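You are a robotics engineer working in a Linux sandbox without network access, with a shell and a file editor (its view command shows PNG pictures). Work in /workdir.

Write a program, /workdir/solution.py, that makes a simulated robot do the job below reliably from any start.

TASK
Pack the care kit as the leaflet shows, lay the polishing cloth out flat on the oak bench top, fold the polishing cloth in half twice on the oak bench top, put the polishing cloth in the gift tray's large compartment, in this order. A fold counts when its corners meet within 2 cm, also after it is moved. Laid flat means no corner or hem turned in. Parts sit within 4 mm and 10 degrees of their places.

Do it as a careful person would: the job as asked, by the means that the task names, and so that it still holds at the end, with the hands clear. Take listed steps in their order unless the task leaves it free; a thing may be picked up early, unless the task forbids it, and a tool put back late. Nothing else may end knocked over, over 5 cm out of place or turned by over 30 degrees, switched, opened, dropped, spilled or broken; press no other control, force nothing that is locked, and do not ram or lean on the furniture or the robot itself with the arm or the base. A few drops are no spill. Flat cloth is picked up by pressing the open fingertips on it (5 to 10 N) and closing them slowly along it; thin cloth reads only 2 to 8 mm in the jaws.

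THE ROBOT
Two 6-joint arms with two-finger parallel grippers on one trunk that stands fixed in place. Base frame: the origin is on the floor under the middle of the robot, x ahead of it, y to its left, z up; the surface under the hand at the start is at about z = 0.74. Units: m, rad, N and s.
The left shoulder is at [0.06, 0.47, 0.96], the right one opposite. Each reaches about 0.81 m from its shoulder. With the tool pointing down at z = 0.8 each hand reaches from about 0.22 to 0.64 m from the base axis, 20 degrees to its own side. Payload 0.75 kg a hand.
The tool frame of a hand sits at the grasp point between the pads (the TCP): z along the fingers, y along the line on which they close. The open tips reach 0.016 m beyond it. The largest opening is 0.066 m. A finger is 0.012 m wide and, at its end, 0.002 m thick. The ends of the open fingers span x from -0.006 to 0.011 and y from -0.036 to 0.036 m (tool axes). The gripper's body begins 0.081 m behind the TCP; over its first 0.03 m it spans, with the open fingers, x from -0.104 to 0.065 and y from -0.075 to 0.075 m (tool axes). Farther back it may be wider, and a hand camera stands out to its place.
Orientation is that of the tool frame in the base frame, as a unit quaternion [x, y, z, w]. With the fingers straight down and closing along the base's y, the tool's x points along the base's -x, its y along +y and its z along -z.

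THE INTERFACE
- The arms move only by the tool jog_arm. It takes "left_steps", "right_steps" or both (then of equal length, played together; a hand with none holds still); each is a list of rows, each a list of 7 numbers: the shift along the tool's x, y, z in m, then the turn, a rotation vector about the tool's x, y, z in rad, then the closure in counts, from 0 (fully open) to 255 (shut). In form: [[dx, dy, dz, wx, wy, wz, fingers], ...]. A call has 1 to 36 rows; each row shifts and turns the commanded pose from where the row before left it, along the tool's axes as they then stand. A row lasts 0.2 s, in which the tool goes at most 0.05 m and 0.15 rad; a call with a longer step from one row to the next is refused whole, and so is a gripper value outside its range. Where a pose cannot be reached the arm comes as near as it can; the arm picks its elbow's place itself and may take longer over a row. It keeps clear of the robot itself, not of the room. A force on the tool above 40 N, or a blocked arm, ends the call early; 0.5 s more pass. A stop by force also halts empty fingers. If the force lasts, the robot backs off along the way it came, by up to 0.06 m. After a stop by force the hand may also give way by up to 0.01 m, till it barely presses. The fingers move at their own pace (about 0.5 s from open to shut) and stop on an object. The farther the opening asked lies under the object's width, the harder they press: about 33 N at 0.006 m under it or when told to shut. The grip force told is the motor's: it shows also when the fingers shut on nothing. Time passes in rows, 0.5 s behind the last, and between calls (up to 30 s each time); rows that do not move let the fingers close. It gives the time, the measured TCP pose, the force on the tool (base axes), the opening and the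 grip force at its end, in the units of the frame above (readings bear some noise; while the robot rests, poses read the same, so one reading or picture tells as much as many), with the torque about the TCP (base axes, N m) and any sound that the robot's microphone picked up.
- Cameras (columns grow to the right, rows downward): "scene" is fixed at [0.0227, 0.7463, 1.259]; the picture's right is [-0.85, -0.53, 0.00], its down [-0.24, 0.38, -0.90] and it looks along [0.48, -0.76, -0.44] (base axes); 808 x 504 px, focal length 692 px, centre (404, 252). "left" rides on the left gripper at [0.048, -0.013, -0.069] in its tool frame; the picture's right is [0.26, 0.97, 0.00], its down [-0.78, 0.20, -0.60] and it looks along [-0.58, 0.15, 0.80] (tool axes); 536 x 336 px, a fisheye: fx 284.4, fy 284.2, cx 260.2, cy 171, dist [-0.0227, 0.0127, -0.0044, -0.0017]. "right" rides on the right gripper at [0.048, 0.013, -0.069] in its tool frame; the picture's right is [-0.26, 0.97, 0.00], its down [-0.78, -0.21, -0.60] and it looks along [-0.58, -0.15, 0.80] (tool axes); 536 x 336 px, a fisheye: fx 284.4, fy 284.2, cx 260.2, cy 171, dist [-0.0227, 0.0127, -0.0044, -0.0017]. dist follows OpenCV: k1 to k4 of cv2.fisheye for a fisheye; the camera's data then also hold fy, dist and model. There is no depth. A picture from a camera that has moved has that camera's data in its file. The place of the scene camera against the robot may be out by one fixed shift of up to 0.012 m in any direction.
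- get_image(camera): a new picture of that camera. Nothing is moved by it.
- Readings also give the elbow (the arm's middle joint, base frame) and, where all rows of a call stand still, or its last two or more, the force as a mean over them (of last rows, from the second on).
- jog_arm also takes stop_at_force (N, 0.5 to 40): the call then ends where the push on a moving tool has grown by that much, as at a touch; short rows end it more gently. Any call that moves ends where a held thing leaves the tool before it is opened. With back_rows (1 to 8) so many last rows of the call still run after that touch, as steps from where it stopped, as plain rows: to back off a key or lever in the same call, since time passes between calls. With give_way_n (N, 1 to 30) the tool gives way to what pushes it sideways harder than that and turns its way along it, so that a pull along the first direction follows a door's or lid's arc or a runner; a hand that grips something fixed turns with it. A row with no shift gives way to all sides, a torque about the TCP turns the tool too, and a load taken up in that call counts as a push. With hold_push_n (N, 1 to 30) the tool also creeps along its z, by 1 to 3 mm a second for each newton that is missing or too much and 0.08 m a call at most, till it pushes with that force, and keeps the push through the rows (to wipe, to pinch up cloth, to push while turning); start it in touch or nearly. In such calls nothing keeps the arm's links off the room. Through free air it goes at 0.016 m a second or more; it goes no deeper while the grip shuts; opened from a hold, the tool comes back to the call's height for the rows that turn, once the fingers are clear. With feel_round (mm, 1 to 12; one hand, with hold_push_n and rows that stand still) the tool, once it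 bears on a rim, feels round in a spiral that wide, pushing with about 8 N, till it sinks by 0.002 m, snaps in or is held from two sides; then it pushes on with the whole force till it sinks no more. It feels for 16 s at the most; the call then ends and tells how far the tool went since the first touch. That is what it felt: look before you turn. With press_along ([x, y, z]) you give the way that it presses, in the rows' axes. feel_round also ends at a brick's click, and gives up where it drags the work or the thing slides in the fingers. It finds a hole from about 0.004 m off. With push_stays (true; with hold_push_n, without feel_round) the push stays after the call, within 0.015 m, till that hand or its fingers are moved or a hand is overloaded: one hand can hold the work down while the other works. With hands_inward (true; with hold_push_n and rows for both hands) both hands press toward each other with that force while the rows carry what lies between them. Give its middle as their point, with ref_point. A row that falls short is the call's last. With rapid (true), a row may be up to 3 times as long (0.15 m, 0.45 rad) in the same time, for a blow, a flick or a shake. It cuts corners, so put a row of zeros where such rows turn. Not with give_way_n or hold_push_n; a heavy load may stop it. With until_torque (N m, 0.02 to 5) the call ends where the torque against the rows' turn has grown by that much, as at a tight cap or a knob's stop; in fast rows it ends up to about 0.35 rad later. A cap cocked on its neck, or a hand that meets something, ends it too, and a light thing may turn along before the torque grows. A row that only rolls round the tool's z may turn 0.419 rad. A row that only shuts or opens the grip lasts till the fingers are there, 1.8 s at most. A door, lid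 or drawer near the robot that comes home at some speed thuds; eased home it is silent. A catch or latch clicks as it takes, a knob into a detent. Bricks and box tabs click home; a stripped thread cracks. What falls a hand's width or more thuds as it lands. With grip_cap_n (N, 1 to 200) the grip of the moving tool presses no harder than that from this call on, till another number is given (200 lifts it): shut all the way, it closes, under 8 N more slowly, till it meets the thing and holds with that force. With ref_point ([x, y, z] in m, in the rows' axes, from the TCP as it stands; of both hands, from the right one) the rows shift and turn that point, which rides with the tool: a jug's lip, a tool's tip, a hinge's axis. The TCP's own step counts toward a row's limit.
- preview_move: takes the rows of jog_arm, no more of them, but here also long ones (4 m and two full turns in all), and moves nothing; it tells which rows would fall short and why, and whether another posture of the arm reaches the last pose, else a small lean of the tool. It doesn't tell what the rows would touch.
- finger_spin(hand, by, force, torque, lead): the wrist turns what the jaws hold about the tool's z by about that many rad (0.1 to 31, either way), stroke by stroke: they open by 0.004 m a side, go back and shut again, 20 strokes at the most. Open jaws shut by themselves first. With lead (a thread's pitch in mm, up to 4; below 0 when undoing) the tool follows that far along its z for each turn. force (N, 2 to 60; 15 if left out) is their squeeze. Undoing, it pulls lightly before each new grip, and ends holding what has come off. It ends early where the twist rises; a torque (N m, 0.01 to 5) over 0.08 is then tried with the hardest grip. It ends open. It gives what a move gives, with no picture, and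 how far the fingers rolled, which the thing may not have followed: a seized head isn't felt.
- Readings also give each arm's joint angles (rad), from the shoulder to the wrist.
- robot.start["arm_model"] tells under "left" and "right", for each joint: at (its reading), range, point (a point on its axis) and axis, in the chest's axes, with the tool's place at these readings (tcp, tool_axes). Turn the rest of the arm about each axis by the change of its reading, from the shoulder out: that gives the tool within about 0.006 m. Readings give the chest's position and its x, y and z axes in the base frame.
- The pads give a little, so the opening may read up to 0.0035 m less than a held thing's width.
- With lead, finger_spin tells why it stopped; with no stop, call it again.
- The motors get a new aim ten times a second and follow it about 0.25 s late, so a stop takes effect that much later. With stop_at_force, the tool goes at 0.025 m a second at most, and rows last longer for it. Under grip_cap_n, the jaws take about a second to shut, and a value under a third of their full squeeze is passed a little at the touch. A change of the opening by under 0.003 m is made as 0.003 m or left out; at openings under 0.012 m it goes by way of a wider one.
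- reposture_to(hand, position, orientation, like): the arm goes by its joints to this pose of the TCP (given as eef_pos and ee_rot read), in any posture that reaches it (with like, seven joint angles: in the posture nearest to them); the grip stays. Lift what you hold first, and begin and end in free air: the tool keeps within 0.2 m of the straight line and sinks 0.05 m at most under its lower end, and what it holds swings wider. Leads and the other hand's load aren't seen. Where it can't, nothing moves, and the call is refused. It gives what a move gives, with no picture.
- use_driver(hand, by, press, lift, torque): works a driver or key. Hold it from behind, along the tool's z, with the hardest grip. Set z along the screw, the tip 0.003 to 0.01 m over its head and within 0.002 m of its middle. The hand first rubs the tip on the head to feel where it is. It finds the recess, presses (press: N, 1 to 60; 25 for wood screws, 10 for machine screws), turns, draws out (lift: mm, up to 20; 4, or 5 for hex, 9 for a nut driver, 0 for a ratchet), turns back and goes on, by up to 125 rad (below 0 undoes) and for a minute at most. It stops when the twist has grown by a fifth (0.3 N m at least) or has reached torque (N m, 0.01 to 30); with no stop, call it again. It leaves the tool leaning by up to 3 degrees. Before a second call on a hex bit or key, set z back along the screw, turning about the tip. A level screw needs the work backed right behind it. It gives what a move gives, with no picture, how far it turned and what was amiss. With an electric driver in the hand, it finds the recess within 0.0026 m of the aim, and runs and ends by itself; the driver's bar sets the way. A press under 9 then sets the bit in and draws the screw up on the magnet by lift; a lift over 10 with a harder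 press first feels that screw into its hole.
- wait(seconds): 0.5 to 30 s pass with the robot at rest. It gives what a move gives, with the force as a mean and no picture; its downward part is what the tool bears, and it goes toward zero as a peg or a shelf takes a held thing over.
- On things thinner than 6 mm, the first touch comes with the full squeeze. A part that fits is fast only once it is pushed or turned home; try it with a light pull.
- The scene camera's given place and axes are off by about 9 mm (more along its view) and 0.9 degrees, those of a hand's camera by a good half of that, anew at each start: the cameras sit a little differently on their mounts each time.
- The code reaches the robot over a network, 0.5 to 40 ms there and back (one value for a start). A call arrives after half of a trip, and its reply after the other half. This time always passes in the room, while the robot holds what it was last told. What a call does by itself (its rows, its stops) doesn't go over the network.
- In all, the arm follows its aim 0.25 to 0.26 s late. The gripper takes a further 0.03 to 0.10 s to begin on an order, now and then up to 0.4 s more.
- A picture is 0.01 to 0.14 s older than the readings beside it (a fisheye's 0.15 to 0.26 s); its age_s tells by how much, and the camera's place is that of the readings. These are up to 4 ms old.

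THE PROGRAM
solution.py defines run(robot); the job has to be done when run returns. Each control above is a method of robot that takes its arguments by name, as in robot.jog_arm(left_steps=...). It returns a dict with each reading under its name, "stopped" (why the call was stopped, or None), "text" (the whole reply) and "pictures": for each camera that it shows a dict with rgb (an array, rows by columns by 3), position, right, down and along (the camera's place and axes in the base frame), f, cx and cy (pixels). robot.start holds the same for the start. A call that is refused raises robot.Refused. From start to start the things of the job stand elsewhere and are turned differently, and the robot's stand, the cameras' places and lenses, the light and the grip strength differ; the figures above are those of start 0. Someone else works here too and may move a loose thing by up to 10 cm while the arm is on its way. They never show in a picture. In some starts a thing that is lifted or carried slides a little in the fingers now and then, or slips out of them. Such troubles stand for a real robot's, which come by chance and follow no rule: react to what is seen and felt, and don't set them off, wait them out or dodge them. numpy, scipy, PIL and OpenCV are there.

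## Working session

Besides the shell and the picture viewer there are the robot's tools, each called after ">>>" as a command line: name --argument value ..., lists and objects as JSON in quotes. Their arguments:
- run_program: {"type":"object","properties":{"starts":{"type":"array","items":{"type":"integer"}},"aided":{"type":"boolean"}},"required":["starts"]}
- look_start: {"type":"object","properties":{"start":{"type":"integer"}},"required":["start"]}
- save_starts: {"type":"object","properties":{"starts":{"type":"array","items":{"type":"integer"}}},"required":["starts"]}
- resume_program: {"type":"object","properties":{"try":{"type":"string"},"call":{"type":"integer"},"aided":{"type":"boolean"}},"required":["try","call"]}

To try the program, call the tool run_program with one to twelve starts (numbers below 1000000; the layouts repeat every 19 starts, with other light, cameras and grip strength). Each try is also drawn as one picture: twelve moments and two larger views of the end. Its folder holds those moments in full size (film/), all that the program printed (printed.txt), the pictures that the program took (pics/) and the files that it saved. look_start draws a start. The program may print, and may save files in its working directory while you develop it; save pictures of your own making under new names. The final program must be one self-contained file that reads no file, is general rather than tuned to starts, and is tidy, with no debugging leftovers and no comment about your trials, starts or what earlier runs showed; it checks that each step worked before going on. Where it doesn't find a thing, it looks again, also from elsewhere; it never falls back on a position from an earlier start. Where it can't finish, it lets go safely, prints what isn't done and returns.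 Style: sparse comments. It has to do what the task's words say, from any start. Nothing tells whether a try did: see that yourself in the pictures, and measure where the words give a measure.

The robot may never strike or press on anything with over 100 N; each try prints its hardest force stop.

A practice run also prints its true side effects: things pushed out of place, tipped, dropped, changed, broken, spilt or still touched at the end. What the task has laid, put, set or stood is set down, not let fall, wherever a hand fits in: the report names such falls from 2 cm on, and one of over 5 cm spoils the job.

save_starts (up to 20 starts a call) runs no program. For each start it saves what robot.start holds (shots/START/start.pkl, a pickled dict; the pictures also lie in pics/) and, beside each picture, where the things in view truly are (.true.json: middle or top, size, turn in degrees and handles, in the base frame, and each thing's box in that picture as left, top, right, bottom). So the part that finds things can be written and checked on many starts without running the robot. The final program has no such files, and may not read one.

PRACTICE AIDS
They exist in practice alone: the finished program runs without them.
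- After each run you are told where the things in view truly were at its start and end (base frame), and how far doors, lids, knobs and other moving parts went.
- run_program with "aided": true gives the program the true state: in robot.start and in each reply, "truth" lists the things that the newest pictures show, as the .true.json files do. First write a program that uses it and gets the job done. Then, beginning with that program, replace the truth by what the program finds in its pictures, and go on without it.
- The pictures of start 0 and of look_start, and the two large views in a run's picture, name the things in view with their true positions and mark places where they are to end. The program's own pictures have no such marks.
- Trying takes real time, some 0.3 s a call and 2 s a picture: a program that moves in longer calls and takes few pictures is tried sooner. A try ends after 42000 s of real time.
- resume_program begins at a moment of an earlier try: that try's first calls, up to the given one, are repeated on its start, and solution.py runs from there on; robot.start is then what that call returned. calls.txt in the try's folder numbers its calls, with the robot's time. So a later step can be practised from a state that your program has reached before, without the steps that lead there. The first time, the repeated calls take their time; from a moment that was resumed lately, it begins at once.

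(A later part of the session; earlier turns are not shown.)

```bash
cd /workdir; cat src/m_folds.py src/k_outline.py src/n_job.py
```

```text
class Folder(Spreader):
    """Folds the flat cloth twice and lays it in the tray."""

    def axes(self, outline):
        ahead = heading(outline.yaw())
        return ahead, np.cross(UP, ahead) * self.side

    def shift(self, outline, to, slack=0.012):
        """Slides the folded cloth to a place and squares it there."""
        for _ in range(4):
            if norm(to - outline.centre) < slack and abs(outline.yaw()) < 0.08:
                return outline
            self.turn(outline, to, -outline.yaw())
            outline = self.see(0.25)
        raise Trouble("the cloth does not slide to its place")

    def take_midline(self, outline):
        """Pinches both ends of the line that halves the cloth, a hand at each."""
        rig, helper, main, (ahead, out) = self.rig, self.helper, self.main, self.axes(outline)

        def place(arm):
            way = out if arm is main else -out
            return outline.hem((outline.corner(ahead, way) + outline.corner(-ahead, way)) / 2, way) - 0.02 * way
        facing = self.side_by_side({arm: (place(arm), bearing(out)) for arm in (helper, main)}, 0.04, 0.0)
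        for arm in facing:
            self.recheck(arm, outline)
        rig.move({arm: [tip_pose(place(arm), h, R) for h in (0.05, 0.016)] for arm, R in facing.items()}, 0.08, opening=0.04, trust=1)
        rig.move({arm: [tip_pose(place(arm), 0.003, R)] for arm, R in facing.items()}, 0.04, trust=0)
        self.press(main, [(main.aim(), 0.04)] * 4, 5)
        for arm in facing:
            self.gather(arm)
        self.lift(helper, main, rise=0.02, still=2)
        if not (self.holds(helper) and self.holds(main)):
            self.let_go(helper, main, opening=0.025)
            raise Trouble("the cloth cannot be pinched")

    def first_fold(self, outline):
        """Lets the cloth hang doubled from its middle line, and draws it onto the bench with the fold toward the tray."""
        self.take_midline(outline)
        holds = {arm: (at(arm.tips(), 0), arm.aim()[1]) for arm in self.rig.arms}
        middle, end = at(self.helper.tips() + self.main.tips(), 0) / 2, self.spot(0.155, 0.045)
        start = end + 0.18 * self.out

        def pose(arm, place, height, share, lean=0.0):
            (tips, R), turn = holds[arm], rz(-share * (self.side * math.pi / 2 + outline.yaw()))
            R = rot(np.cross(self.out, UP) * lean) @ turn @ blend(R, downward(bearing(-R[:, 0])), share)
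            return self.over(arm, place + turn @ (tips - middle), height, R)
        up = [(middle, 0.15, 0)] + [(middle + t * (start - middle), 0.16, t) for t in (0.25, 0.5, 0.75, 1)]
        down = [(start + t * (end - start), height, 1, lean) for t, height, lean in
                ((0, 0.135, 0), (0.17, 0.112, 0), (0.42, 0.072, 0.06), (0.67, 0.04, 0.18), (0.88, 0.022, 0.3), (1, 0.014, 0.3))]
        for marks, still in (([(middle, 0.09, 0)], 2), (up, 5), (down, 0)):
            self.rig.move({arm: [pose(arm, *mark) for mark in marks] for arm in holds}, 0.1, still=still)
        self.let_go(*holds, opening=0.025)
        self.last_seen, self.tail = end + 0.07 * self.out, self.out

    def take_fold(self, arm, outline, place, inward):
        """Slips one finger under a folded edge and shuts the jaws; gives how far in they hold."""
        R = downward(wrap(2 * bearing(inward) + math.pi) / 2, 0.6, bearing(inward))
        for bite in (0.008, 0.013, 0.018):
            self.hover(arm, outline.hem(place, -inward), R, 0.04)
            self.recheck(arm, outline)
            edge = outline.hem(place, -inward)
            self.rig.move({arm: [finger_pose(edge - 0.014 * inward, h, R, 0.04) for h in (0.04, 0.014)]}, 0.08, trust=1)
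            self.rig.move({arm: [finger_pose(edge - 0.014 * inward, 0.001, R, 0.04)]}, 0.04, trust=0)
            steps = [(-0.014, 0.04), *np.linspace((-0.014, 0.04), (bite, 0.04), 5),
                     *np.linspace((bite, 0.04), (bite + 0.004, 0), 8)] + [(bite + 0.004, 0)] * 2
            self.press(arm, [(finger_pose(edge + depth * inward, 0.001, R, width), width) for depth, width in steps], 3)
            if self.holds(arm):
                return bite + 0.002
            self.let_go(arm, opening=0.02)
        raise Trouble("the cloth cannot be taken by its fold")

    def take_end(self, outline):
        """One hand raises the strip's near end at the fold; a finger of the other runs under it to the free corners."""
        rig, helper, main, (ahead, out) = self.rig, self.helper, self.main, self.axes(outline)
        rig.park(main)
        depth = self.take_fold(helper, outline, outline.corner(-ahead, -out) + 0.014 * ahead, out)
        hold, R = at(helper.tips(), 0), downward(bearing(ahead), 0.9, bearing(out))
        rig.move({helper: [self.over(helper, hold + 0.005 * out, 0.044, R)]}, 0.08, still=1, trust=1)
        rig.move({helper: [self.over(helper, hold + 0.009 * out, 0.055, R)]}, 0.08, still=1)
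        entry = outline.hem(hold + 0.042 * out, -ahead)
        R = rot(np.cross(UP, out) * 0.45) @ downward(bearing(-out), 0.72, bearing(ahead))
        rig.go(main, main.solve(*finger_pose(outline.corner(-ahead, out), 0.05, R, 0.05)), 0.05, alone=False, still=1)
        outline.refresh(rig.look(main))
        clamp = outline.corner(-ahead, out) - 0.027 * out + 0.014 * ahead
        rig.move({main: [finger_pose(entry - 0.015 * ahead, h, R, 0.05) for h in (0.025, 0.014)]}, 0.08, trust=1)
        rig.move({main: [finger_pose(p, 0.007, R, 0.05) for p in (entry - 0.015 * ahead, entry + 0.018 * ahead, clamp)]}, 0.04, still=1)
        rig.play({main: self.rows(main, [(finger_pose(clamp, 0.007, R, w), w) for w in np.r_[np.linspace(0.05, 0, 10), 0, 0]])})
        if not (self.holds(helper) and self.holds(main)):
            self.let_go(helper, main, opening=0.025, rise=0.04)
            raise Trouble("the strip's end cannot be taken")
        return depth

    def second_fold(self, outline):
        """Turns the strip's near end over onto its far one, which the lift draws into the reach of both hands."""
        outline = self.shift(outline, self.spot(0.475 - self.origin[0], 0.146))
        rig, helper, main, before, (ahead, out) = self.rig, self.helper, self.main, copy.copy(outline), self.axes(outline)
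        goals = {helper: before.corner(ahead, -out) + self.take_end(outline) * out, main: before.corner(ahead, out) - 0.024 * out}

        def facing(arm, share):
            def curve(*values):
                return np.interp(share, (0.1, 0.3, 0.5, 1), values)
            if arm is main:
                R = downward(bearing(-out), curve(0.7, 0.3, 0, -0.7), bearing(ahead))
                return rot(np.cross(UP, out) * curve(0.2, 0.15, 0.3, 0.3)) @ R
            R = downward(0, curve(0.9, 0.75, 0.55, 0.55), bearing(self.out))
            return rz(-0.3 * self.side * share) @ R @ rz(self.side * min(1.9, 2.5 * share))

        def raised(arm, far, height, share):
            top = goals[arm] + (max(self.front + 0.062, 0.29) - goals[arm][0]) * ahead
            return self.over(arm, arm.tips() + far * (top - arm.tips()), height, facing(arm, share))

        def swung(arm, turn):
            radius = 0.117 - 0.012 * math.sin(turn)
            place = moved(goals[arm] + (radius * math.cos(turn) - 0.14) * ahead)
            return self.over(arm, place, 0.013 + radius * math.sin(turn), facing(arm, 1 - turn / math.pi))
        rig.move({arm: [raised(arm, *mark) for mark in ((0.2, 0.053, 0.1), (0.7, 0.12, 0.3), (1, 0.175, 0.5))] for arm in goals}, 0.1, still=2)
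        for turns in ((1.5, 1.0), (0.65, 0.3, 0.0)):
            moved = before.slide([rig.look(arm) for arm in goals], ahead, 0.07, 0.23)
            rig.move({arm: [swung(arm, turn) for turn in turns] for arm in goals}, 0.1, still=1)
        rig.grip(goals, 0.02, 2)
        rig.move({arm: [(p + far * (1 if arm is main else 0.3) * ahead + rise * UP, R)
                        for far, rise in ((0.015, 0.002), (0.033, 0.008), (0.033, 0.06))]
                  for arm in goals for p, R in [arm.aim()]}, 0.05)
        self.last_seen, self.tail = moved(before.centre + 0.07 * ahead), unit(ahead + out)

    def press_corners(self, outline, way):
        """Presses down the packet's corner that points a way."""
        corner = max(((outline.corner(a * ahead, b * out) for ahead, out in [self.axes(outline)] for a in (-1, 1) for b in (-1, 1))), key=way.__matmul__)
        self.smooth(self.main, corner, unit(corner - outline.centre), 0.005)

    def stow(self, outline):
        """Turns the packet's last fold toward the tray, and draws it by that fold into the large compartment."""
        self.turn(outline, self.spot(0.14, 0.23), self.side * math.pi / 2 - outline.yaw())
        outline = self.see(0.2)
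        arm, (ahead, out) = self.main, self.axes(outline)
        self.take_fold(arm, outline, outline.centre - 0.07 * out, out)
        middle, inward = at(self.tray.world([-0.034, 0, 0]), 0), -rz(self.tray.yaw) @ self.out
        start, first, last = at(arm.tips(), 0), arm.aim()[1], downward(self.tray.yaw)
        middle = middle + (start - outline.centre) @ ahead * heading(self.tray.yaw)
        marks = ((start + 0.02 * inward, 0.04, 0.2), (middle - 0.14 * inward, 0.065, 0.6), (middle - 0.06 * inward, 0.065, 1),
                 (middle + 0.02 * inward, 0.05, 1), (middle + 0.05 * inward, 0.016, 1))
        self.rig.move({arm: [self.over(arm, place, height, blend(first, last, t)) for place, height, t in marks]}, 0.1, trust=1)
        self.let_go(arm, opening=0.03, rise=0.09)
        self.last_seen = middle


class Corner:
    """A point of the cloth's outline that may be one of its own corners."""

    def __init__(self, outline, index):
        def along(a, b):
            return outline.points[(index + np.arange(a, b, np.sign(b))) % len(outline.points)]

        def blur(a, b):
            return sample(outline.blur, outline.PLAN.cells(along(a, b))).mean()
        self.index, self.place, self.spoke = index, outline.points[index], outline.points[index] - outline.centre
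        self.legs = [unit(along(12 * s, 22 * s).mean(0) - along(2 * s, 9 * s).mean(0)) for s in (1, -1)]
        self.angle, self.blur = angle(*self.legs), blur(-5, 5) + 0.23 * max(blur(3, 25), blur(-3, -25))

    def chance(self, tail):
        """Own corners tend to be square, to lie flat, to stand far out and to trail behind."""
        odds = math.exp(1.25 * unit(self.spoke) @ tail + 16 * norm(self.spoke) - 2.5 * abs(self.angle - 1.5) - 300 * self.blur - 0.3)
        return odds / (1 + odds)


class Outline:
    """The cloth as seen from above. Where the views disagree on its edge (`blur`), it is off the bench."""
    SIDE = 0.28
    PLAN = Plan((0.1, -0.8), (1.0, 0.8), 0.002)

    def __init__(self, views, z=BENCH_Z + 0.002):
        self.z = z
        cloth, ground, seen = np.any([self.classify(view) for view in views], 0)
        self.blur = cv2.distanceTransform(morph(cloth, cv2.MORPH_CLOSE, 2).astype(np.uint8), cv2.DIST_L2, 3) * self.PLAN.cell
        self.trace(cloth & ~ground)
        self.hidden = self.PLAN.xy[morph(self.mask, cv2.MORPH_DILATE, 2) & ~seen]

    def classify(self, view):
        colours, seen = self.PLAN.lay(view, self.z)
        seen &= np.linalg.norm(self.PLAN.xy - view.c[:2], axis=-1) < 1.6 * (view.c[2] - self.z)
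        return seen & is_cloth(colours), seen & (is_wood(colours) | is_tray(colours)), seen

    def trace(self, mask):
        mask = largest(morph(morph(mask, cv2.MORPH_CLOSE, 2), cv2.MORPH_OPEN, 1))
        self.mask = ndimage.binary_fill_holes(mask)
        self.share, self.corners = self.mask.sum() * (self.PLAN.cell / self.SIDE) ** 2, []
        if self.share < 0.04:
            return
        self.centre = at(self.PLAN.xy[self.mask].mean(0), 0)
        ring = cv2.findContours(self.mask.astype(np.uint8), cv2.RETR_EXTERNAL, cv2.CHAIN_APPROX_NONE)[0][0][:, 0]
        ring = ndimage.gaussian_filter1d(self.PLAN.places(ring), 0.8, axis=0, mode="wrap")
        run = np.r_[0, np.cumsum(np.linalg.norm(np.diff(ring, axis=0), axis=1))]
        marks = np.arange(0, run[-1], self.PLAN.cell)
        self.points = np.column_stack([np.interp(marks, run, ring[:, 0]), np.interp(marks, run, ring[:, 1]), 0 * marks])
        before, after = unit(self.points - np.roll(self.points, 12, 0)), unit(np.roll(self.points, -12, 0) - self.points)
        bend = np.arctan2(np.cross(before, after)[:, 2], (before * after).sum(1))
        bend *= np.sign(bend.sum())
        peaks = (bend > 0.65) & (bend == ndimage.maximum_filter1d(bend, 25, mode="wrap"))
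        self.corners = [Corner(self, i) for i in np.flatnonzero(peaks)]

    def refresh(self, view):
        """Takes a close picture's word for what it shows; tells whether the cloth is still where it was."""
        cloth, ground, _ = self.classify(view)
        changed = (cloth & ~self.mask) | (ground & self.mask)
        self.trace(cloth | (self.mask & ~ground))
        return self.share >= 0.04 and not morph(changed, cv2.MORPH_OPEN, 9).any()

    def extreme(self, direction):
        return self.points[np.argmax(self.points @ direction)]

    def inside(self, margin):
        """Places on the cloth that keep a margin from its edge, or as much of one as there is."""
        depth = cv2.distanceTransform(self.mask.astype(np.uint8), cv2.DIST_L2, 5) * self.PLAN.cell
        places = self.PLAN.xy[depth >= min(margin, 0.7 * depth.max())]
        return np.column_stack([places, np.zeros(len(places))])

    def covers(self, place):
        return sample(self.mask.astype(np.float32), self.PLAN.cells(place)) > 0.5

    def hem(self, place, outward):
        """Where the cloth ends on the line through a place."""
        line = at(place, 0) + np.arange(-0.08, 0.08, 0.001)[:, None] * outward
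        inside = self.covers(line)
        if not inside.any():
            raise Trouble("the cloth's hem is not where it was")
        return line[inside][-1]

    def corner(self, a, b):
        """Where the edges that face two directions meet."""
        tip = self.extreme(a + b)
        return self.hem(tip - 0.025 * b, a) @ a * a + self.hem(tip - 0.025 * a, b) @ b * b

    def beside(self, corner, offset):
        """The place at an offset from a corner that may have slid a little since it was seen."""
        alike = [c for c in self.corners if norm(c.place - corner.place) < 0.03 and abs(c.angle - corner.angle) < 0.5]
        return min(alike, key=lambda c: norm(c.place - corner.place), default=corner).place + offset

    def is_hem(self, a, b):
        """Whether one whole hem runs straight between two corners."""
        across, (i, j) = np.cross(UP, unit(b.place - a.place)), sorted((a.index, b.index))
        off = np.abs((self.points - a.place) @ across)
        bulge = min(off[i:j].max(), np.r_[off[j:], off[:i]].max())
        return bulge < 0.025 and 0.19 < norm(b.place - a.place) < 0.295 and min(a.angle, b.angle) > 0.75

    def straight_edge(self, corners):
        """A place well along the longest straight edge that leaves one of the corners, and the way inward there."""
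        def run(index, sense):
            line = self.points[(index + sense * np.arange(3, 76)) % len(self.points)]
            count = max(n for n in range(1, len(line)) if np.abs(np.cross(line[:n] - line[0], unit(line[n] - line[0]))).max() < 0.004)
            return line[:count + 1]
        line = max((run(k, sense) for k in [c.index for c in corners] or [0] for sense in (1, -1)), key=len)
        inward = np.cross(UP, unit(line[-1] - line[0]))
        return line[-len(line) // 8], inward * np.sign(inward @ (self.centre - line[-1]))

    def yaw(self):
        return wrap(4 * math.radians(cv2.minAreaRect((self.points[:, :2] * 1000).astype(np.float32))[2])) / 4

    def square(self):
        """The corners that the cloth would have if it lay quite flat."""
        middle, _, degrees = cv2.minAreaRect((self.points[:, :2] * 1000).astype(np.float32))
        return np.array([at(corner, 0) for corner in rectangle(np.array(middle) / 1000, math.radians(degrees), self.SIDE / 2)])

    def misses(self, places):
        outside = cv2.distanceTransform((~self.mask).astype(np.uint8), cv2.DIST_L2, 5) * self.PLAN.cell
        return sample(outside, self.PLAN.cells(places))

    def shortfall(self):
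        """How far the cloth falls short of a full square at worst, and toward which side."""
        rim = np.linspace(self.square(), np.roll(self.square(), 1, 0), 12, endpoint=False).reshape(-1, 3)
        misses = self.misses(rim)
        return misses.max(), unit(rim[np.argmax(misses)] - self.centre)

    def curled(self):
        """Those corners of the full square at which the cloth falls short or stands up."""
        def blur(corner):
            return sample(self.blur, self.PLAN.cells(self.points[np.argsort(np.linalg.norm(self.points - corner, axis=1))[:20]])).max()
        return [corner for corner in self.square() if self.misses(corner) > 0.0145 or blur(corner) > 0.005]

    def flat(self):
        square = sum(c.angle < 1.95 for c in self.corners) == len(self.corners) == 4
        return square and self.share > 0.915 and self.shortfall()[0] < 0.02

    def slide(self, views, outward, depth, farthest):
        """Finds how the cloth's end toward `outward` has slid inward; gives the map from old places to new."""
        end = self.points @ outward > self.extreme(outward) @ outward - depth
        normal = np.cross(UP, unit(np.roll(self.points, -3, 0) - np.roll(self.points, 3, 0)))[end][::2]
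        points = self.points[end][::2]
        normal *= np.sign(((points - self.centre) * normal).sum())
        cloth, ground, _ = np.any([self.classify(view) for view in views], 0)
        field = cv2.GaussianBlur(np.where(ground, -1, cloth).astype(np.float32), (0, 0), 2)
        middle, across = points.mean(0), np.cross(UP, outward)
        shifts = np.array([b * across - a * outward for a in np.arange(-0.01, farthest, 0.002)
                           for b in np.arange(-0.024, 0.025, 0.002)])
        best = (-np.inf,)
        for turn in np.arange(-0.16, 0.161, 0.01):
            inner, outer = (sample(field, self.PLAN.cells((points + s * normal - middle) @ rz(turn).T + middle + shifts[:, None]))
                            for s in (-0.003, 0.005))
            score = (np.minimum(inner, -outer).clip(0) + inner.clip(None, 0)).sum(1)
            best = max(best, (score.max(), turn, np.argmax(score)))
        if best[0] < 6:
            raise Trouble("the cloth's far hem is out of sight")
        return lambda p: rz(best[1]) @ (p - middle) + middle + shifts[best[2]]


class Job:
    """The steps of the task, in their order."""

    def __init__(self, rig):
        self.rig = rig
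        self.tray, self.views = survey(rig)
        bench = Bench(self.views, self.tray)
        rig.room.update(bench.solids)
        self.basket = self.find_basket()
        rig.room["basket"] = self.basket.solids()
        self.folder = Folder(rig, self.tray, bench, self.basket, 1 if self.basket.place[1] > self.tray.place[1] else -1)
        self.packer = Packer(rig, self.tray, bench, self.folder.helper)

    def find_basket(self):
        views = self.views
        for ahead in (0.38, 0.32, 0.35):
            cloth = Outline(views[-12:], BENCH_Z + 0.02)
            basket = Basket.find(views, cloth.centre) if cloth.share >= 0.04 else None
            if basket:
                return basket
            views = sweep(self.rig, ahead)
        raise Trouble("the basket with the cloth was not found")

    def pack(self):
        self.packer.pack(self.views)

    def fold(self):
        folder = self.folder
        folder.last_seen = folder.see_basket().place
        for remaining in range(3, -1, -1):
            try:
                folder.first_fold(folder.spread())
                folder.second_fold(folder.see(0.25))
                return folder.stow(folder.see(0.2))
            except Trouble:
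                if not remaining:
                    raise
                folder.recover()

    def tidy(self):
        self.folder.move_basket(self.basket)

    def clear_hands(self):
        for action in (self.packer.free_hand, self.folder.recover, *(functools.partial(self.rig.park, arm) for arm in self.rig.arms)):
                action()


def run(robot):
    try:
        job = Job(Rig(robot))
    except Exception as error:
        print("Nothing is done:", error)
        return
    for name, step in (("packing the care kit", job.pack), ("folding and stowing the cloth", job.fold),
                       ("putting the basket back", job.tidy)):
        try:
            step()
        except Exception as error:
            print(f"Not done: {name} ({error})")
        job.clear_hands()
```

```bash
cd /workdir; cat src/c_arm.py src/d_rig.py
```

```text
class Trouble(Exception):
    """A step cannot go on as planned."""


def shell(low, high, step=0.014):
    """Points on the edges of a box and on its face toward the fingertips."""
    axes = [np.linspace(a, b, math.ceil((b - a) / step) + 1) for a, b in zip(low, high)]
    points = np.array(list(itertools.product(*axes)))
    outer = np.isclose(points, low) | np.isclose(points, high)
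    return points[(outer.sum(1) >= 2) | np.isclose(points[:, 2], high[2])]


HAND_BODY = np.vstack([shell((-0.022, -0.075, -0.108), (0.024, 0.075, -0.081)),
                       shell((-0.104, -0.022, -0.138), (-0.06, 0.022, -0.101)),
                       shell((0.035, -0.025, -0.1), (0.065, 0.025, -0.073)),
                       shell((-0.022, -0.03, -0.2), (0.022, 0.03, -0.125), 0.03)])
HAND_BALLS = np.array([[-0.08, 0, -0.118], [-0.04, 0, -0.12], [0.045, 0, -0.085], [0, 0, -0.135], [0, 0, -0.17]]
                      + [[0, y, z] for z in (-0.095, -0.055) for y in (-0.055, -0.02, 0.02, 0.055)]
                      + [[0, -0.02, -0.012], [0, 0.02, -0.012]])
BALL_RADII = np.array([0.035] * 21 + [0.027] * 4 + [0.02] * 2)
TIPS = np.array([0.0035, 0.0, TIP])


@functools.lru_cache(maxsize=None)
def finger_points(width):
    depths = (0, 0.006, 0.012, 0.02, 0.028, 0.036, 0.045, 0.055, 0.065, 0.075)
    return np.vstack([finger_section(width, side, d) for side in (-1, 1) for d in depths])


def tip_pose(xy, height, R):
    """The tool's pose with its fingertips at a height over a place on the bench."""
    return at(xy, BENCH_Z + height + 0.005 * abs(R[2, 0])) - R @ TIPS, R


def finger_pose(xy, height, R, opening):
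    """The pose of a leaning tool with the lower of its fingertips at a height over a place."""
    return tip_pose(xy, height, R)[0] + R[:, 1] * np.sign(R[2, 1]) * opening / 2, R


class Arm:
    """One arm and its camera. `errors` holds joint offsets, joint sag, and the camera's shift and turn."""
    SPREAD = np.array([0.03, 0.015, 0.015, 0.06, 0.03, 0.02] + [0.002, 0.002, 0.002] + [0.005] * 3 + [0.006] * 3)
    LAG = np.array([0.002, 0.019, 0.006, 0.0015, 0.003, 0.001])

    def __init__(self, start, side):
        self.side = side
        self.chain = Chain(start["arm_model"][side], np.array(start["chest position"]))
        self.outward = math.copysign(1.0, self.chain.shoulder[1])
        self.errors = np.zeros(len(self.SPREAD))
        self.read(start)
        self.rest()
        self.opening, self.load = OPEN, np.zeros((0, 3))
        picture, (p, R) = start["pictures"][side], self.chain.pose(self.q)
        axes = np.column_stack([picture[k] for k in ("right", "down", "along")])
        self.nominal_mount = R.T @ (picture["position"] - p), Rotation.from_matrix(R.T @ axes).as_matrix()
        self.lens, self.gains = Lens(picture), np.ones(3, np.float32)

    def read(self, reply):
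        q = self.chain.joints(reply[self.side + "_joint angles"])
        miss = np.array(reply[self.side + "_eef_pos"]) - self.chain.pose(q)[0]
        J = self.chain.jacobian(q)[:3]
        self.q = q + J.T @ np.linalg.solve(J @ J.T + 0.01 * np.eye(3), miss)
        self.width = reply[self.side + "_width"]
        self.force = np.array(reply[self.side + "_ft_force"])

    def rest(self):
        """Takes the measured pose as the commanded one."""
        self.goal, self.lead, self.command = self.q.copy(), np.zeros(6), self.chain.pose(self.q)

    def astray(self):
        (p, R), (wanted, facing) = self.pose(), self.aim()
        return norm(p - wanted) > 0.03 or norm(rotvec(R.T @ facing)) > 0.2

    def offsets(self, q, errors):
        bend = np.array([0, math.sin(q[1] + self.chain.crook), math.sin(q[1] + q[2]) - 1, math.sin(q[3]), 0, 0])
        return errors[:6] + bend * np.r_[0, errors[6:9], 0, 0]

    def pose(self, q=None, errors=None):
        q = self.q if q is None else q
        return self.chain.pose(q + self.offsets(q, self.errors if errors is None else errors))

    def aim(self):
        return self.pose(self.goal)

    def solve(self, p, R, slack=0.0):
        q = self.chain.solve(p, R, slack)
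        return None if q is None else q - self.offsets(q, self.errors)

    def leaning(self, p, R, slack=0.012):
        """R, leant away from the shoulder as little as brings the place p into reach."""
        axis = unit(np.cross(at(p - self.chain.shoulder, 0), UP))
        for lean in np.arange(0, 1.3, 0.02):
            leant = rot(axis * lean) @ R
            if self.chain.solve(p, leant, slack) is not None:
                return leant
        return R

    def track(self, poses, q=None, pieces=12):
        """Joint angles along straight lines through the poses, or None where the arm cannot follow."""
        q, track = self.goal if q is None else q, []
        p0, R0 = self.pose(q)
        for p, R in poses:
            turn = rotvec(R0.T @ R)
            for t in np.arange(1, pieces + 1) / pieces:
                before, q = q, self.solve(p0 + t * (p - p0), R0 @ rot(turn * t))
                if q is None or np.abs(q - before).max() > 1.2:
                    return None
                track.append(q)
            p0, R0 = p, R
        return track

    def tips(self):
        p, R = self.pose()
        return p + R @ TIPS

    def upright(self, share=1.0):
        """The tool's orientation with a share of its lean taken out."""
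        R = self.aim()[1]
        return blend(R, swing(R[:, 2], -UP) @ R, share)

    def balls(self, q):
        """The middles of balls that cover the arm and the hand."""
        points, _, p, R = self.chain.links(q + self.offsets(q, self.errors))
        return np.vstack([np.linspace(points[1], points[2], 6)[2:], np.linspace(points[2], points[3], 9)[1:],
                          p + HAND_BALLS @ R.T])

    def mount(self, errors=None):
        e = self.errors if errors is None else errors
        return self.nominal_mount[0] + e[9:12], rot(e[12:15]) @ self.nominal_mount[1]

    def camera(self, q, errors=None):
        (p, R), (m, M) = self.pose(q, errors), self.mount(errors)
        return p + R @ m, R @ M

    def clear_pixels(self, width):
        """The part of the hand camera's picture that its own fingers leave free."""
        clear = (self.lens.grid[..., 2] > 0.5).astype(np.uint8)
        clear[[0, -1]] = clear[:, [0, -1]] = 0
        m, M = self.mount()
        for side in (-1, 1):
            tip, middle, back = (finger_section(width, side, d) for d in (0.0, 0.046, 0.075))
            bulge = np.array([[0, 0, 0], [0, side * 0.014, 0]] * 2)
            for solid in (np.vstack([tip, middle]), np.vstack([middle + bulge, back + bulge * 0.3])):
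                t = np.linspace(0, 1, 6)[:, None, None, None]
                points = (solid[:, None] * t + solid[None] * (1 - t)).reshape(-1, 3)
                hull = cv2.convexHull(np.round(self.lens.pixels((points - m) @ M)).astype(np.int32))
                cv2.fillConvexPoly(clear, hull, 0)
        return cv2.erode(clear, disc(2))

    def facing(self, target, distance, R, ray=(-0.3, 0.0, 0.95)):
        """The tool's place from which its camera has the target ahead of the fingertips."""
        return np.asarray(target, float) - R @ (unit(ray) * distance + self.mount()[0])

    def row(self, q, opening):
        """The jog row to joint angles q; it leads each joint by what its friction holds back."""
        change = np.clip(self.lead + 10 * (q - self.goal), -self.LAG, self.LAG) - self.lead
        p0, R0 = self.command
        for share in (1.0, 0.5, 0.2, 0.0):
            p1, R1 = self.chain.pose(q + self.lead + share * change)
            if norm(p1 - p0) < 0.049:
                break
        shift, turn = R0.T @ (p1 - p0), rotvec(R0.T @ R1)
        shift, turn = shift / max(1.0, norm(shift) / 0.0495), turn / max(1.0, norm(turn) / 0.148)
        self.goal, self.lead, self.opening = q, self.lead + share * change, opening
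        self.command = p0 + R0 @ shift, R0 @ rot(turn)
        return [*map(float, shift), *map(float, turn), round(255 * (1 - opening / OPEN))]


class Stopped(Trouble):
    """The robot ended a move early."""


class Rig:
    """Both arms and the cameras."""

    def __init__(self, robot):
        self.robot, self.clock = robot, robot.start["clock"]
        self.left, self.right = self.arms = Arm(robot.start, "left"), Arm(robot.start, "right")
        self.scene_lens = Lens(robot.start["pictures"]["scene"])
        self.room = {"bench": [Solid((0.7, 0, BENCH_Z - 0.1), np.eye(3), (0.6, 1.0, 0.1))],
                     "trunk": [Solid((0, 0, 0.7), np.eye(3), (0.178, 0.6, 0.135))]}

    def other(self, arm):
        return self.right if arm is self.left else self.left

    def look(self, arm=None):
        name = arm.side if arm else "scene"
        return View(self.robot.get_image(camera=name)["pictures"][name], arm.lens if arm else self.scene_lens, arm)

    def play(self, rows, trust=0.5, **options):
        """Runs jog rows; `trust` is how much of the miss at the end is put down to the commanded pose."""
        count = len(next(iter(rows.values())))
        for i in range(0, count, 36):
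            try:
                reply = self.robot.jog_arm(**{a.side + "_steps": r[i:i + 36] for a, r in rows.items()}, **options)
            except self.robot.Refused as refusal:
                reply = dict(self.robot.wait(seconds=0.5), stopped=str(refusal))
            self.clock = reply["clock"]
            for arm in self.arms:
                arm.read(reply)
            astray = i + 36 >= count and trust and any(arm.astray() for arm in rows)
            if reply["stopped"] or astray:
                for arm in rows:
                    arm.rest()
                raise Stopped(reply["stopped"] or "an arm has not got to its goal")
        for arm in rows:
            arm.command = arm.chain.pose(arm.goal + arm.lead + trust * (arm.q - arm.goal))

    def follow(self, tracks, speed=0.2, opening=None, still=0, **options):
        """Moves along tracks of joint angles, of one length for both arms, at a limited pace."""
        tracks = {a: np.vstack([a.goal] + list(t)) for a, t in tracks.items()}
        cost = 1e-6
        for arm, track in tracks.items():
            poses = [arm.chain.pose(q) for q in track]
            cost = np.maximum(cost, [max(norm(b[0] - a[0]) / min(0.2 * speed, 0.042), norm(rotvec(a[1].T @ b[1])) / 0.12)
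                                     for a, b in zip(poses, poses[1:])])
            cost = np.maximum(cost, np.abs(np.diff(track, axis=0)).max(1) / 0.14)
        clock = np.r_[0, np.cumsum(cost)]
        times = np.linspace(0, clock[-1], math.ceil(clock[-1]) + 1)[1:]
        if clock[-1] > 2 and speed > 0.05:
            times = np.r_[0.3 * times[0], times[:-1], clock[-1] - 0.3 * times[0], clock[-1]]
        rows = {}
        for arm, track in tracks.items():
            steps = np.column_stack([np.interp(times, clock, column) for column in track.T])
            width = arm.opening if opening is None else opening
            rows[arm] = [arm.row(q, width) for q in list(steps) + [steps[-1]] * still]
        self.play(rows, **options)

    def move(self, paths, speed=0.2, **options):
        """Moves tools in straight lines through lists of poses."""
        tracks = {arm: arm.track(poses) for arm, poses in paths.items()}
        if any(track is None for track in tracks.values()):
            raise Trouble("a pose is out of reach")
        self.follow(tracks, speed, **options)

    def home_in(self, arm, pose, point):
        """Comes down to a pose until a point of the tool reads true; friction then acts alike on the way on down."""
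        p, R = pose
        q, back = arm.solve(p, R), arm.solve(p + 0.008 * UP, R)
        if q is None or back is None:
            raise Trouble("a pose is out of reach")
        back += 0.004 * np.sign(back - q)
        for _ in range(4):
            self.play({arm: [arm.row(k, arm.opening) for k in (back, back, (back + q) / 2, q, q)]}, trust=0.6)
            place, facing = arm.pose()
            if norm((place + facing @ point - p - R @ point) * (1, 1, 0.25)) < 0.0011:
                return

    def push(self, arm, rows, force, **options):
        """Runs rows while the tool bears down with a force."""
        with contextlib.suppress(Stopped):
            self.play({arm: rows}, trust=0, hold_push_n=force, press_along=(-arm.aim()[1][2]).tolist(), **options)
            arm.goal = arm.q.copy()
            p, R = arm.chain.pose(arm.q + arm.lead)
            arm.command = p - 0.003 * UP, R

    def grip(self, arms, opening, rows=1, **options):
        steps = {a: [a.row(a.goal, w) for w in np.linspace(a.opening, opening, rows + 1)[1:]] for a in arms}
        self.play(steps, trust=0.0, **options)

    def gap(self, points, ignore=()):
        """The least distance from points to the known things in the room."""
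        return min(solid.gaps(points).min() for name, solids in self.room.items() if name not in ignore
                   for solid in solids)

    def hand_gap(self, pose, opening, ignore=(), touch=()):
        """The room round a hand at a pose; its fingers alone may touch the things named in `touch`."""
        p, R = pose
        return min(self.gap(p + finger_points(round(opening, 3)) @ R.T, (*ignore, *touch)),
                   self.gap(p + HAND_BODY @ R.T, ignore) - 0.003)

    def arm_gap(self, arm, q, opening=None):
        (p, R), opening = arm.pose(q), arm.opening if opening is None else opening
        points = np.vstack([finger_points(round(opening, 3)), HAND_BODY, arm.load])
        return min(self.gap(p + points @ R.T), self.gap(arm.balls(q)[3:12]) - 0.03)

    def apart(self, arm, q, other_q=None):
        other = self.other(arm)
        offsets = arm.balls(q)[:, None] - other.balls(other.goal if other_q is None else other_q)
        return float((np.linalg.norm(offsets, axis=-1) - BALL_RADII - BALL_RADII[:, None]).min())

    def route(self, arm, q, opening):
        """Joint angles by which the arm gets to q clear of the room and the other arm, or None."""
        def raised(q, z, pull):
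            p, R = arm.pose(q)
            p = at(p - pull * unit(at(p - arm.chain.shoulder, 0)), max(z, p[2]))
            lifted = arm.solve(p, arm.leaning(p, R))
            return q if lifted is None or np.abs(lifted - q).max() > 1.2 else lifted

        def clear(way):
            track = np.vstack([np.linspace(a, b, int(np.abs((b - a) * [1, 1, 1, 0.4, 0.4, 0.2]).max() / 0.04) + 2)[1:]
                               for a, b in zip(way, way[1:])])
            for k in track:
                p = arm.pose(k)[0]
                need = min([0.018] + [gap - 0.003 + 0.1 * max(0.0, norm(p - place) - 0.04) for place, gap in ends])
                if self.arm_gap(arm, k, opening) < need or self.apart(arm, k) < between:
                    return None
            return track
        ends = [(arm.pose(k)[0], self.arm_gap(arm, k, opening)) for k in (arm.goal, q)]
        between = min(0.015, self.apart(arm, arm.goal) - 0.003)
        for z, pull in ((0, 0), (0.84, 0), (0.87, 0), (0.9, 0), (0.93, 0), (0.96, 0.06), (0.87, 0.15), (1.05, 0.04), (1.05, 0.15)):
            track = clear([arm.goal, raised(arm.goal, z, pull), raised(q, z, pull), q] if z else [arm.goal, q])
            if track is not None:
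                return track
        return None

    def go(self, arm, q, opening=None, speed=0.2, alone=True, **options):
        """Takes an arm through free air to joint angles q; if it works alone, the other one makes way."""
        if q is None:
            raise Trouble("a pose is out of reach")
        widest = max(arm.opening, opening or 0.0, arm.width)
        track = self.route(arm, q, widest)
        if track is None and alone:
            self.park(self.other(arm))
            track = self.route(arm, q, widest)
        if track is None:
            raise Trouble(f"there is no free way for the {arm.side} arm")
        self.follow({arm: track}, speed, opening, **options)

    def park(self, arm):
        q = arm.solve(arm.chain.shoulder + [0.27, -0.05 * arm.outward, 0.07], downward(0))
        if np.abs(q - arm.goal).max() > 0.1:
            self.go(arm, q, alone=False)
```

```bash
cd /workdir; diff tmp/src_101/l_folder.py src/l_folder.py; cat dev/x_cloth.py; cat dev/sum.sh; cat dev/ed.py
```

```text
20c20
<                 yield yaw, R
---
>                 yield R
26a27,42
>     def side_by_side(self, holds, opening, give):
>         """Brings both hands over their places, as upright and as near to their yaws as leaves room between them."""
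>         def options(arm):
>             place, yaw = holds[arm]
>             return [(norm(rotvec(downward(yaw).T @ R) * (1, 1, 2)) ** 2, R, [arm.solve(*tip_pose(place, h, R)) for h in (0, 0.065)])
>                     for R in self.stances(arm, [place], [yaw], opening, give)]
>         first, second = holds
>         for a, b in sorted(itertools.product(options(first), options(second)), key=lambda pair: pair[0][0] + pair[1][0]):
>             if all(self.rig.apart(first, p, q) > 0.016 for p, q in itertools.product(a[2], b[2])):
>                 facing = {first: a[1], second: b[1]}
>                 self.rig.park(second)
>                 for arm, R in facing.items():
>                     self.hover(arm, holds[arm][0], R, 0.05, alone=False)
>                 return facing
>         raise Trouble("the hands have no room side by side")
> 
79a96,120
>     def take_hem(self, arm, outline, place, inward, R, least=0.022):
>         """Pinches a hem with one finger on the cloth and one beside it; `place()` finds the spot in the outline."""
>         def middle():
>             return outline.hem(place(), -inward) + (bite - opening / 2) * inward
>         R = rot(np.cross(inward, UP) * 0.03) @ R
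>         for bite in least + np.array([0, 0.002, 0.005, 0.009, 0.014]):
>             opening = bite + 0.007
>             self.recheck(arm, outline)
>             self.touch(arm, middle(), R, opening)
>             if self.pinch(arm, inward):
>                 return
>             self.let_go(arm, opening=0.02, rise=0.03)
>             self.hover(arm, middle(), R, 0.05, alone=False)
>         raise Trouble("the cloth's hem cannot be pinched")
> 
>     def smooth(self, arm, corner, way, floor=0.0):
>         """Brushes out over a corner that stands up or is turned in, and presses it down."""
>         start, end = corner - 0.06 * way, corner - 0.014 * way
>         R = self.stance(arm, [start, end], [bearing(way) + k * math.pi / 2 for k in (0, 2, 1, 3)], 0.012, 0.4)
>         self.hover(arm, start, R, 0.012)
>         self.rig.move({arm: [tip_pose(start, floor + 0.018, R)]}, 0.08, trust=1)
>         self.rig.move({arm: [tip_pose(start + t * (end - start), floor + h, R) for t, h in ((0.1, 0.007), (1, 0.005))]}, 0.05, trust=0)
>         self.press(arm, [(tip_pose(end, floor + 0.002, R), 0.012)] * 4, 2)
>         self.lift(arm)
> 
83c124
<         _, R = self.stance(arm, [start, end], [yaw, yaw + math.pi / 2, yaw - math.pi / 2], 0.012, 0.4, twist=twist)
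---
>         R = self.stance(arm, [start, end], [yaw, yaw + math.pi / 2, yaw - math.pi / 2], 0.012, 0.4, twist=twist)
209c250
<             for _, R in self.stances(arm, [place + step * heading(way)], [yaw, 0.0], 0.04, 0.8, floor):
---
>             for R in self.stances(arm, [place + step * heading(way)], [yaw, 0.0], 0.04, 0.8, floor):
217,236d257
<     def make_way(self, poses):
<         """Moves the helping hand, with its hold on the cloth, as little as leaves the other one room for some poses."""
<         arm, rig, joints = self.helper, self.rig, [self.main.solve(*pose) for pose in poses]
<         if min(rig.apart(arm, arm.goal, q) for q in joints) > 0.02:
<             return
<         options = itertools.product(np.arange(0, 0.15, 0.02), (0.03, 0.05, 0.07, 0.1), (0.4, 0.7, 1.0))
<         for aside, height, lean in sorted(options, key=lambda o: math.hypot(o[0], o[1]) + 0.02 * o[2]):
<             R = rot(np.cross(self.out, UP) * lean) @ arm.upright()
<             poses = [(arm.aim()[0] + 0.025 * UP, arm.aim()[1]), self.over(arm, arm.tips() - aside * self.out, height, R)]
<             track = arm.track([(p, arm.leaning(p, R, 0.004)) for p, R in poses], pieces=6)
<             if track and min(rig.apart(arm, track[-1], q) for q in joints) > 0.02 and all(
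<                     q[4] > 0.1 and rig.arm_gap(arm, q) > 0.008 for q in track[5:]):
<                 return rig.follow({arm: track}, 0.1)
<         raise Trouble("the hands have no room side by side")
< 
<     def approach(self, arm, place, R, opening, alone):
<         if not alone:
<             self.make_way([tip_pose(place, height, R) for height in (0.0, 0.03, 0.065)])
<         self.hover(arm, place, R, opening, alone=alone)
< 
328c349,351
<         self.take_hem(self.main, outline, place, inward, heading(wrap(2 * bearing(inward) + math.pi) / 2), least=0.031)
---
>         R = self.stance(self.main, [place + 0.012 * inward], [bearing(inward) + k * math.pi / 2 for k in (1, -1)], 0.04, 0.2)
>         self.hover(self.main, place + 0.012 * inward, R, 0.05)
>         self.take_hem(self.main, outline, lambda: place, inward, R, least=0.031)
333a357
>         grips, holds = {}, {}
338c362,363
<             self.take_hem(arm, outline, corner.place + inset * along, inward, along, alone=arm is self.helper)
---
>             grips[arm] = functools.partial(outline.beside, corner, inset * along), inward
>             holds[arm] = corner.place + inset * along + 0.008 * inward, bearing(along)
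339a365,366
>         for arm, R in self.side_by_side(holds, 0.03, 0.4).items():
>             self.take_hem(arm, outline, *grips[arm], R)
344c371
<         parked, unrolled, failures = Basket(self.spot(0.47, 0.45), 0.0), 0.0, 0
---
>         parked, unrolled, smoothed, failures = Basket(self.spot(0.47, 0.45), 0.0), 0.0, 0, 0
357a385,388
>                 elif outline.share > 0.88 and outline.curled() and smoothed < 2 - outline.flat():
>                     smoothed += 1
>                     for corner in outline.curled():
>                         self.smooth(self.main, corner, unit(corner - outline.centre))
366c397
<                     unrolled = outline.share
---
>                     unrolled, smoothed = outline.share, min(smoothed, 1)
369c400
<                     unrolled = 0.0
---
>                     unrolled, smoothed = 0.0, 0
390,408d420
< 
<     def take_hem(self, arm, outline, place, inward, along, inset=0.0, alone=True, least=0.022, layers=1, yaw=None):
<         """Pinches a hem with one finger on the cloth and one beside it; gives the length of cloth in the jaws.
< 
<         With an inset, `place` is a corner and the hold lies that far along the hem from it."""
<         def middle():
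<             start = outline.hem(place + 0.014 * inward, -along) if inset else place
<             return outline.hem(start + inset * along, -inward) + (bite - opening / 2) * inward
<         for bite in least + np.array([0, 0.002, 0.005, 0.009, 0.014]):
<             opening = bite + 0.007
<             _, R = self.stance(arm, [middle()], [bearing(along) if yaw is None else yaw], opening, 0.2)
<             R = rot(np.cross(inward, UP) * 0.03 * layers) @ R
<             self.approach(arm, middle(), R, 0.05, alone)
<             self.recheck(arm, outline)
<             self.touch(arm, middle(), R, opening)
<             if self.pinch(arm, inward * (layers == 1), 5 * layers):
<                 return bite
<             self.let_go(arm, opening=0.02, rise=0.03)
<         raise Trouble("the cloth's hem cannot be pinched")
import sys; sys.path[:0]=['/workdir/dev']
from tracer import *
import glob
trace(Folder,'see see_basket draw_out take_middle trail lay turn tow open_out spread recover take_hem take_midline first_fold take_end second_fold take_fold stow smooth side_by_side',saving=('see',))
_see=Folder.see
def see(s,*a,**k):
    if G.rec.clock>LIMIT and G.rec.tag in ('spread','open_out'): raise SystemError('time')
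    return _see(s,*a,**k)
Folder.see=see; LIMIT=480
def C(): return np.array(truth('polishing cloth')['own_corners'])+G.off
_pinch=Folder.pinch
def pinch(s,arm,*a):
    r=_pinch(s,arm,*a); s.rig.look(arm); c=C()-arm.tips(); log('pinch',arm.side,r,'%.1f'%(arm.width*1000),mm(min(c,key=norm))); return r
Folder.pinch=pinch
_grip=Rig.grip
def grip(s,arms,*a,**k):
    if G.rec.tag in ('first_fold','second_fold'): s.look(s.right); log('release',*[mm(x.tips()-[0,0,.74]) for x in arms],cloth())
    _grip(s,arms,*a,**k)
Rig.grip=grip
def at_state(robot,run):
    d='%s_start%d'%(run,start_no()); t=robot.start['clock']
    N=[int(re.search(r'state(\d+)',p).group(1)) for p in glob.glob('/workdir/runs/%s/state*.pkl'%d)]
    T=[(int(l.split()[0]),float(l.split()[1])) for l in open('/workdir/runs/%s/calls.txt'%d) if l[0].isdigit()]
    return resume(robot,d,min((abs(c-t),n) for n,c in T if n in N)[1])
def pairs(t='F1'):
    c=C(); b=min(([c[0]-c[1],c[3]-c[2]],[c[0]-c[3],c[1]-c[2]]),key=lambda r:max(map(norm,r))); log(t,mm(b)); return max(map(norm,b))
def f2(t='F2'):
    c=C(); c=c[np.argsort(c[:,2])]; d=max(norm((a-b)[:2]) for a in c for b in c); log(t,mm(c[1:]-c[0]),mm(d),mm(max(norm(a-b) for a in c for b in c))); return d
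def setup(robot):
    rig=Rig(begin(robot)); tray,bench,basket=cached(rig)
    rig.room['parts']=[Solid(tray.pocket(n)+UP*h/2,np.eye(3),(0,0,h/2),rad) for n,rad,h in zip(Tray.POCKETS,(.01,.022,.015,.025,.01),(.064,.048,.076,.046,.064))]
    f=Folder(rig,tray,bench,basket,-1); G.ctx=dict(f=f,home=basket,quiet=('basket','walls')); f.last_seen=basket.place
    return f
def variant():
    n=int(open('/workdir/tmp/n').read()); open('/workdir/tmp/n','w').write(str(n+1)); return eval(open('/workdir/tmp/v').read())[n]
#MAIN
@guarded
def run(robot):
    f=setup(robot)
    for _ in range(4):
        try:
            f.first_fold(f.spread())
            o=f.see(.25)
            if pairs()>.04: return
            f.second_fold(o)
            o=f.see(.2); f2(); f.press_corners(o,f.tail); o=f.see(.2); f2()
            f.stow(o); f.see(.2,.748); f2('IN'); return
        except Trouble as e: log('TROUBLE',e); f.recover()
for d in /workdir/runs/$1; do echo -n "${d##*start}: "; grep -E " (draw_out|trail|lay|turn|tow|spread|recover|smooth)@| (F1|F2|IN|TROUBLE|EXC|near|CHECK) " $d/log.txt | sed 's/, /,/g' | awk '/RAISED/{sub(/@.*/,"",$3); printf "!%s ",$3; next} /spread@/{printf "FLAT%s(%s,t%s) ",substr($NF,2),$1,$2; next} /@/{sub(/@.*/,"",$3); printf "%s%s ",($3=="turn"?"u":$3=="tow"?"w":$3),substr($NF,3); next} {$2=""; printf "{%s} ",substr($0,1,75)}'; echo; done
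"""ed.sub(file,old,new); ed.fn(file,name,new_source) replaces a def (method or function)"""
import re,glob
def path(f): return glob.glob('/workdir/src/%s_*.py'%f)[0] if len(f)==1 else f
def sub(f,a,b):
    p=path(f); s=open(p).read(); assert s.count(a)==1,(s.count(a),a); open(p,'w').write(s.replace(a,b))
def fn(f,name,new):
    p=path(f); L=open(p).read().split('\n')
    I=[i for i,l in enumerate(L) if re.match(r'\s*(def|class) %s\b'%name,l)]; assert len(I)==1,(name,I); i=I[0]
    ind=len(L[i])-len(L[i].lstrip()); j=i+1
    while j<len(L) and (not L[j].strip() or len(L[j])-len(L[j].lstrip())>ind): j+=1
    while not L[j-1].strip(): j-=1
    while L[i-1].strip().startswith('@'): i-=1
    new=new.strip('\n').split('\n') if new.strip() else []
    if not new:
        while not L[i-1].strip(): i-=1
    open(p,'w').write('\n'.join(L[:i]+new+L[j:]))
```

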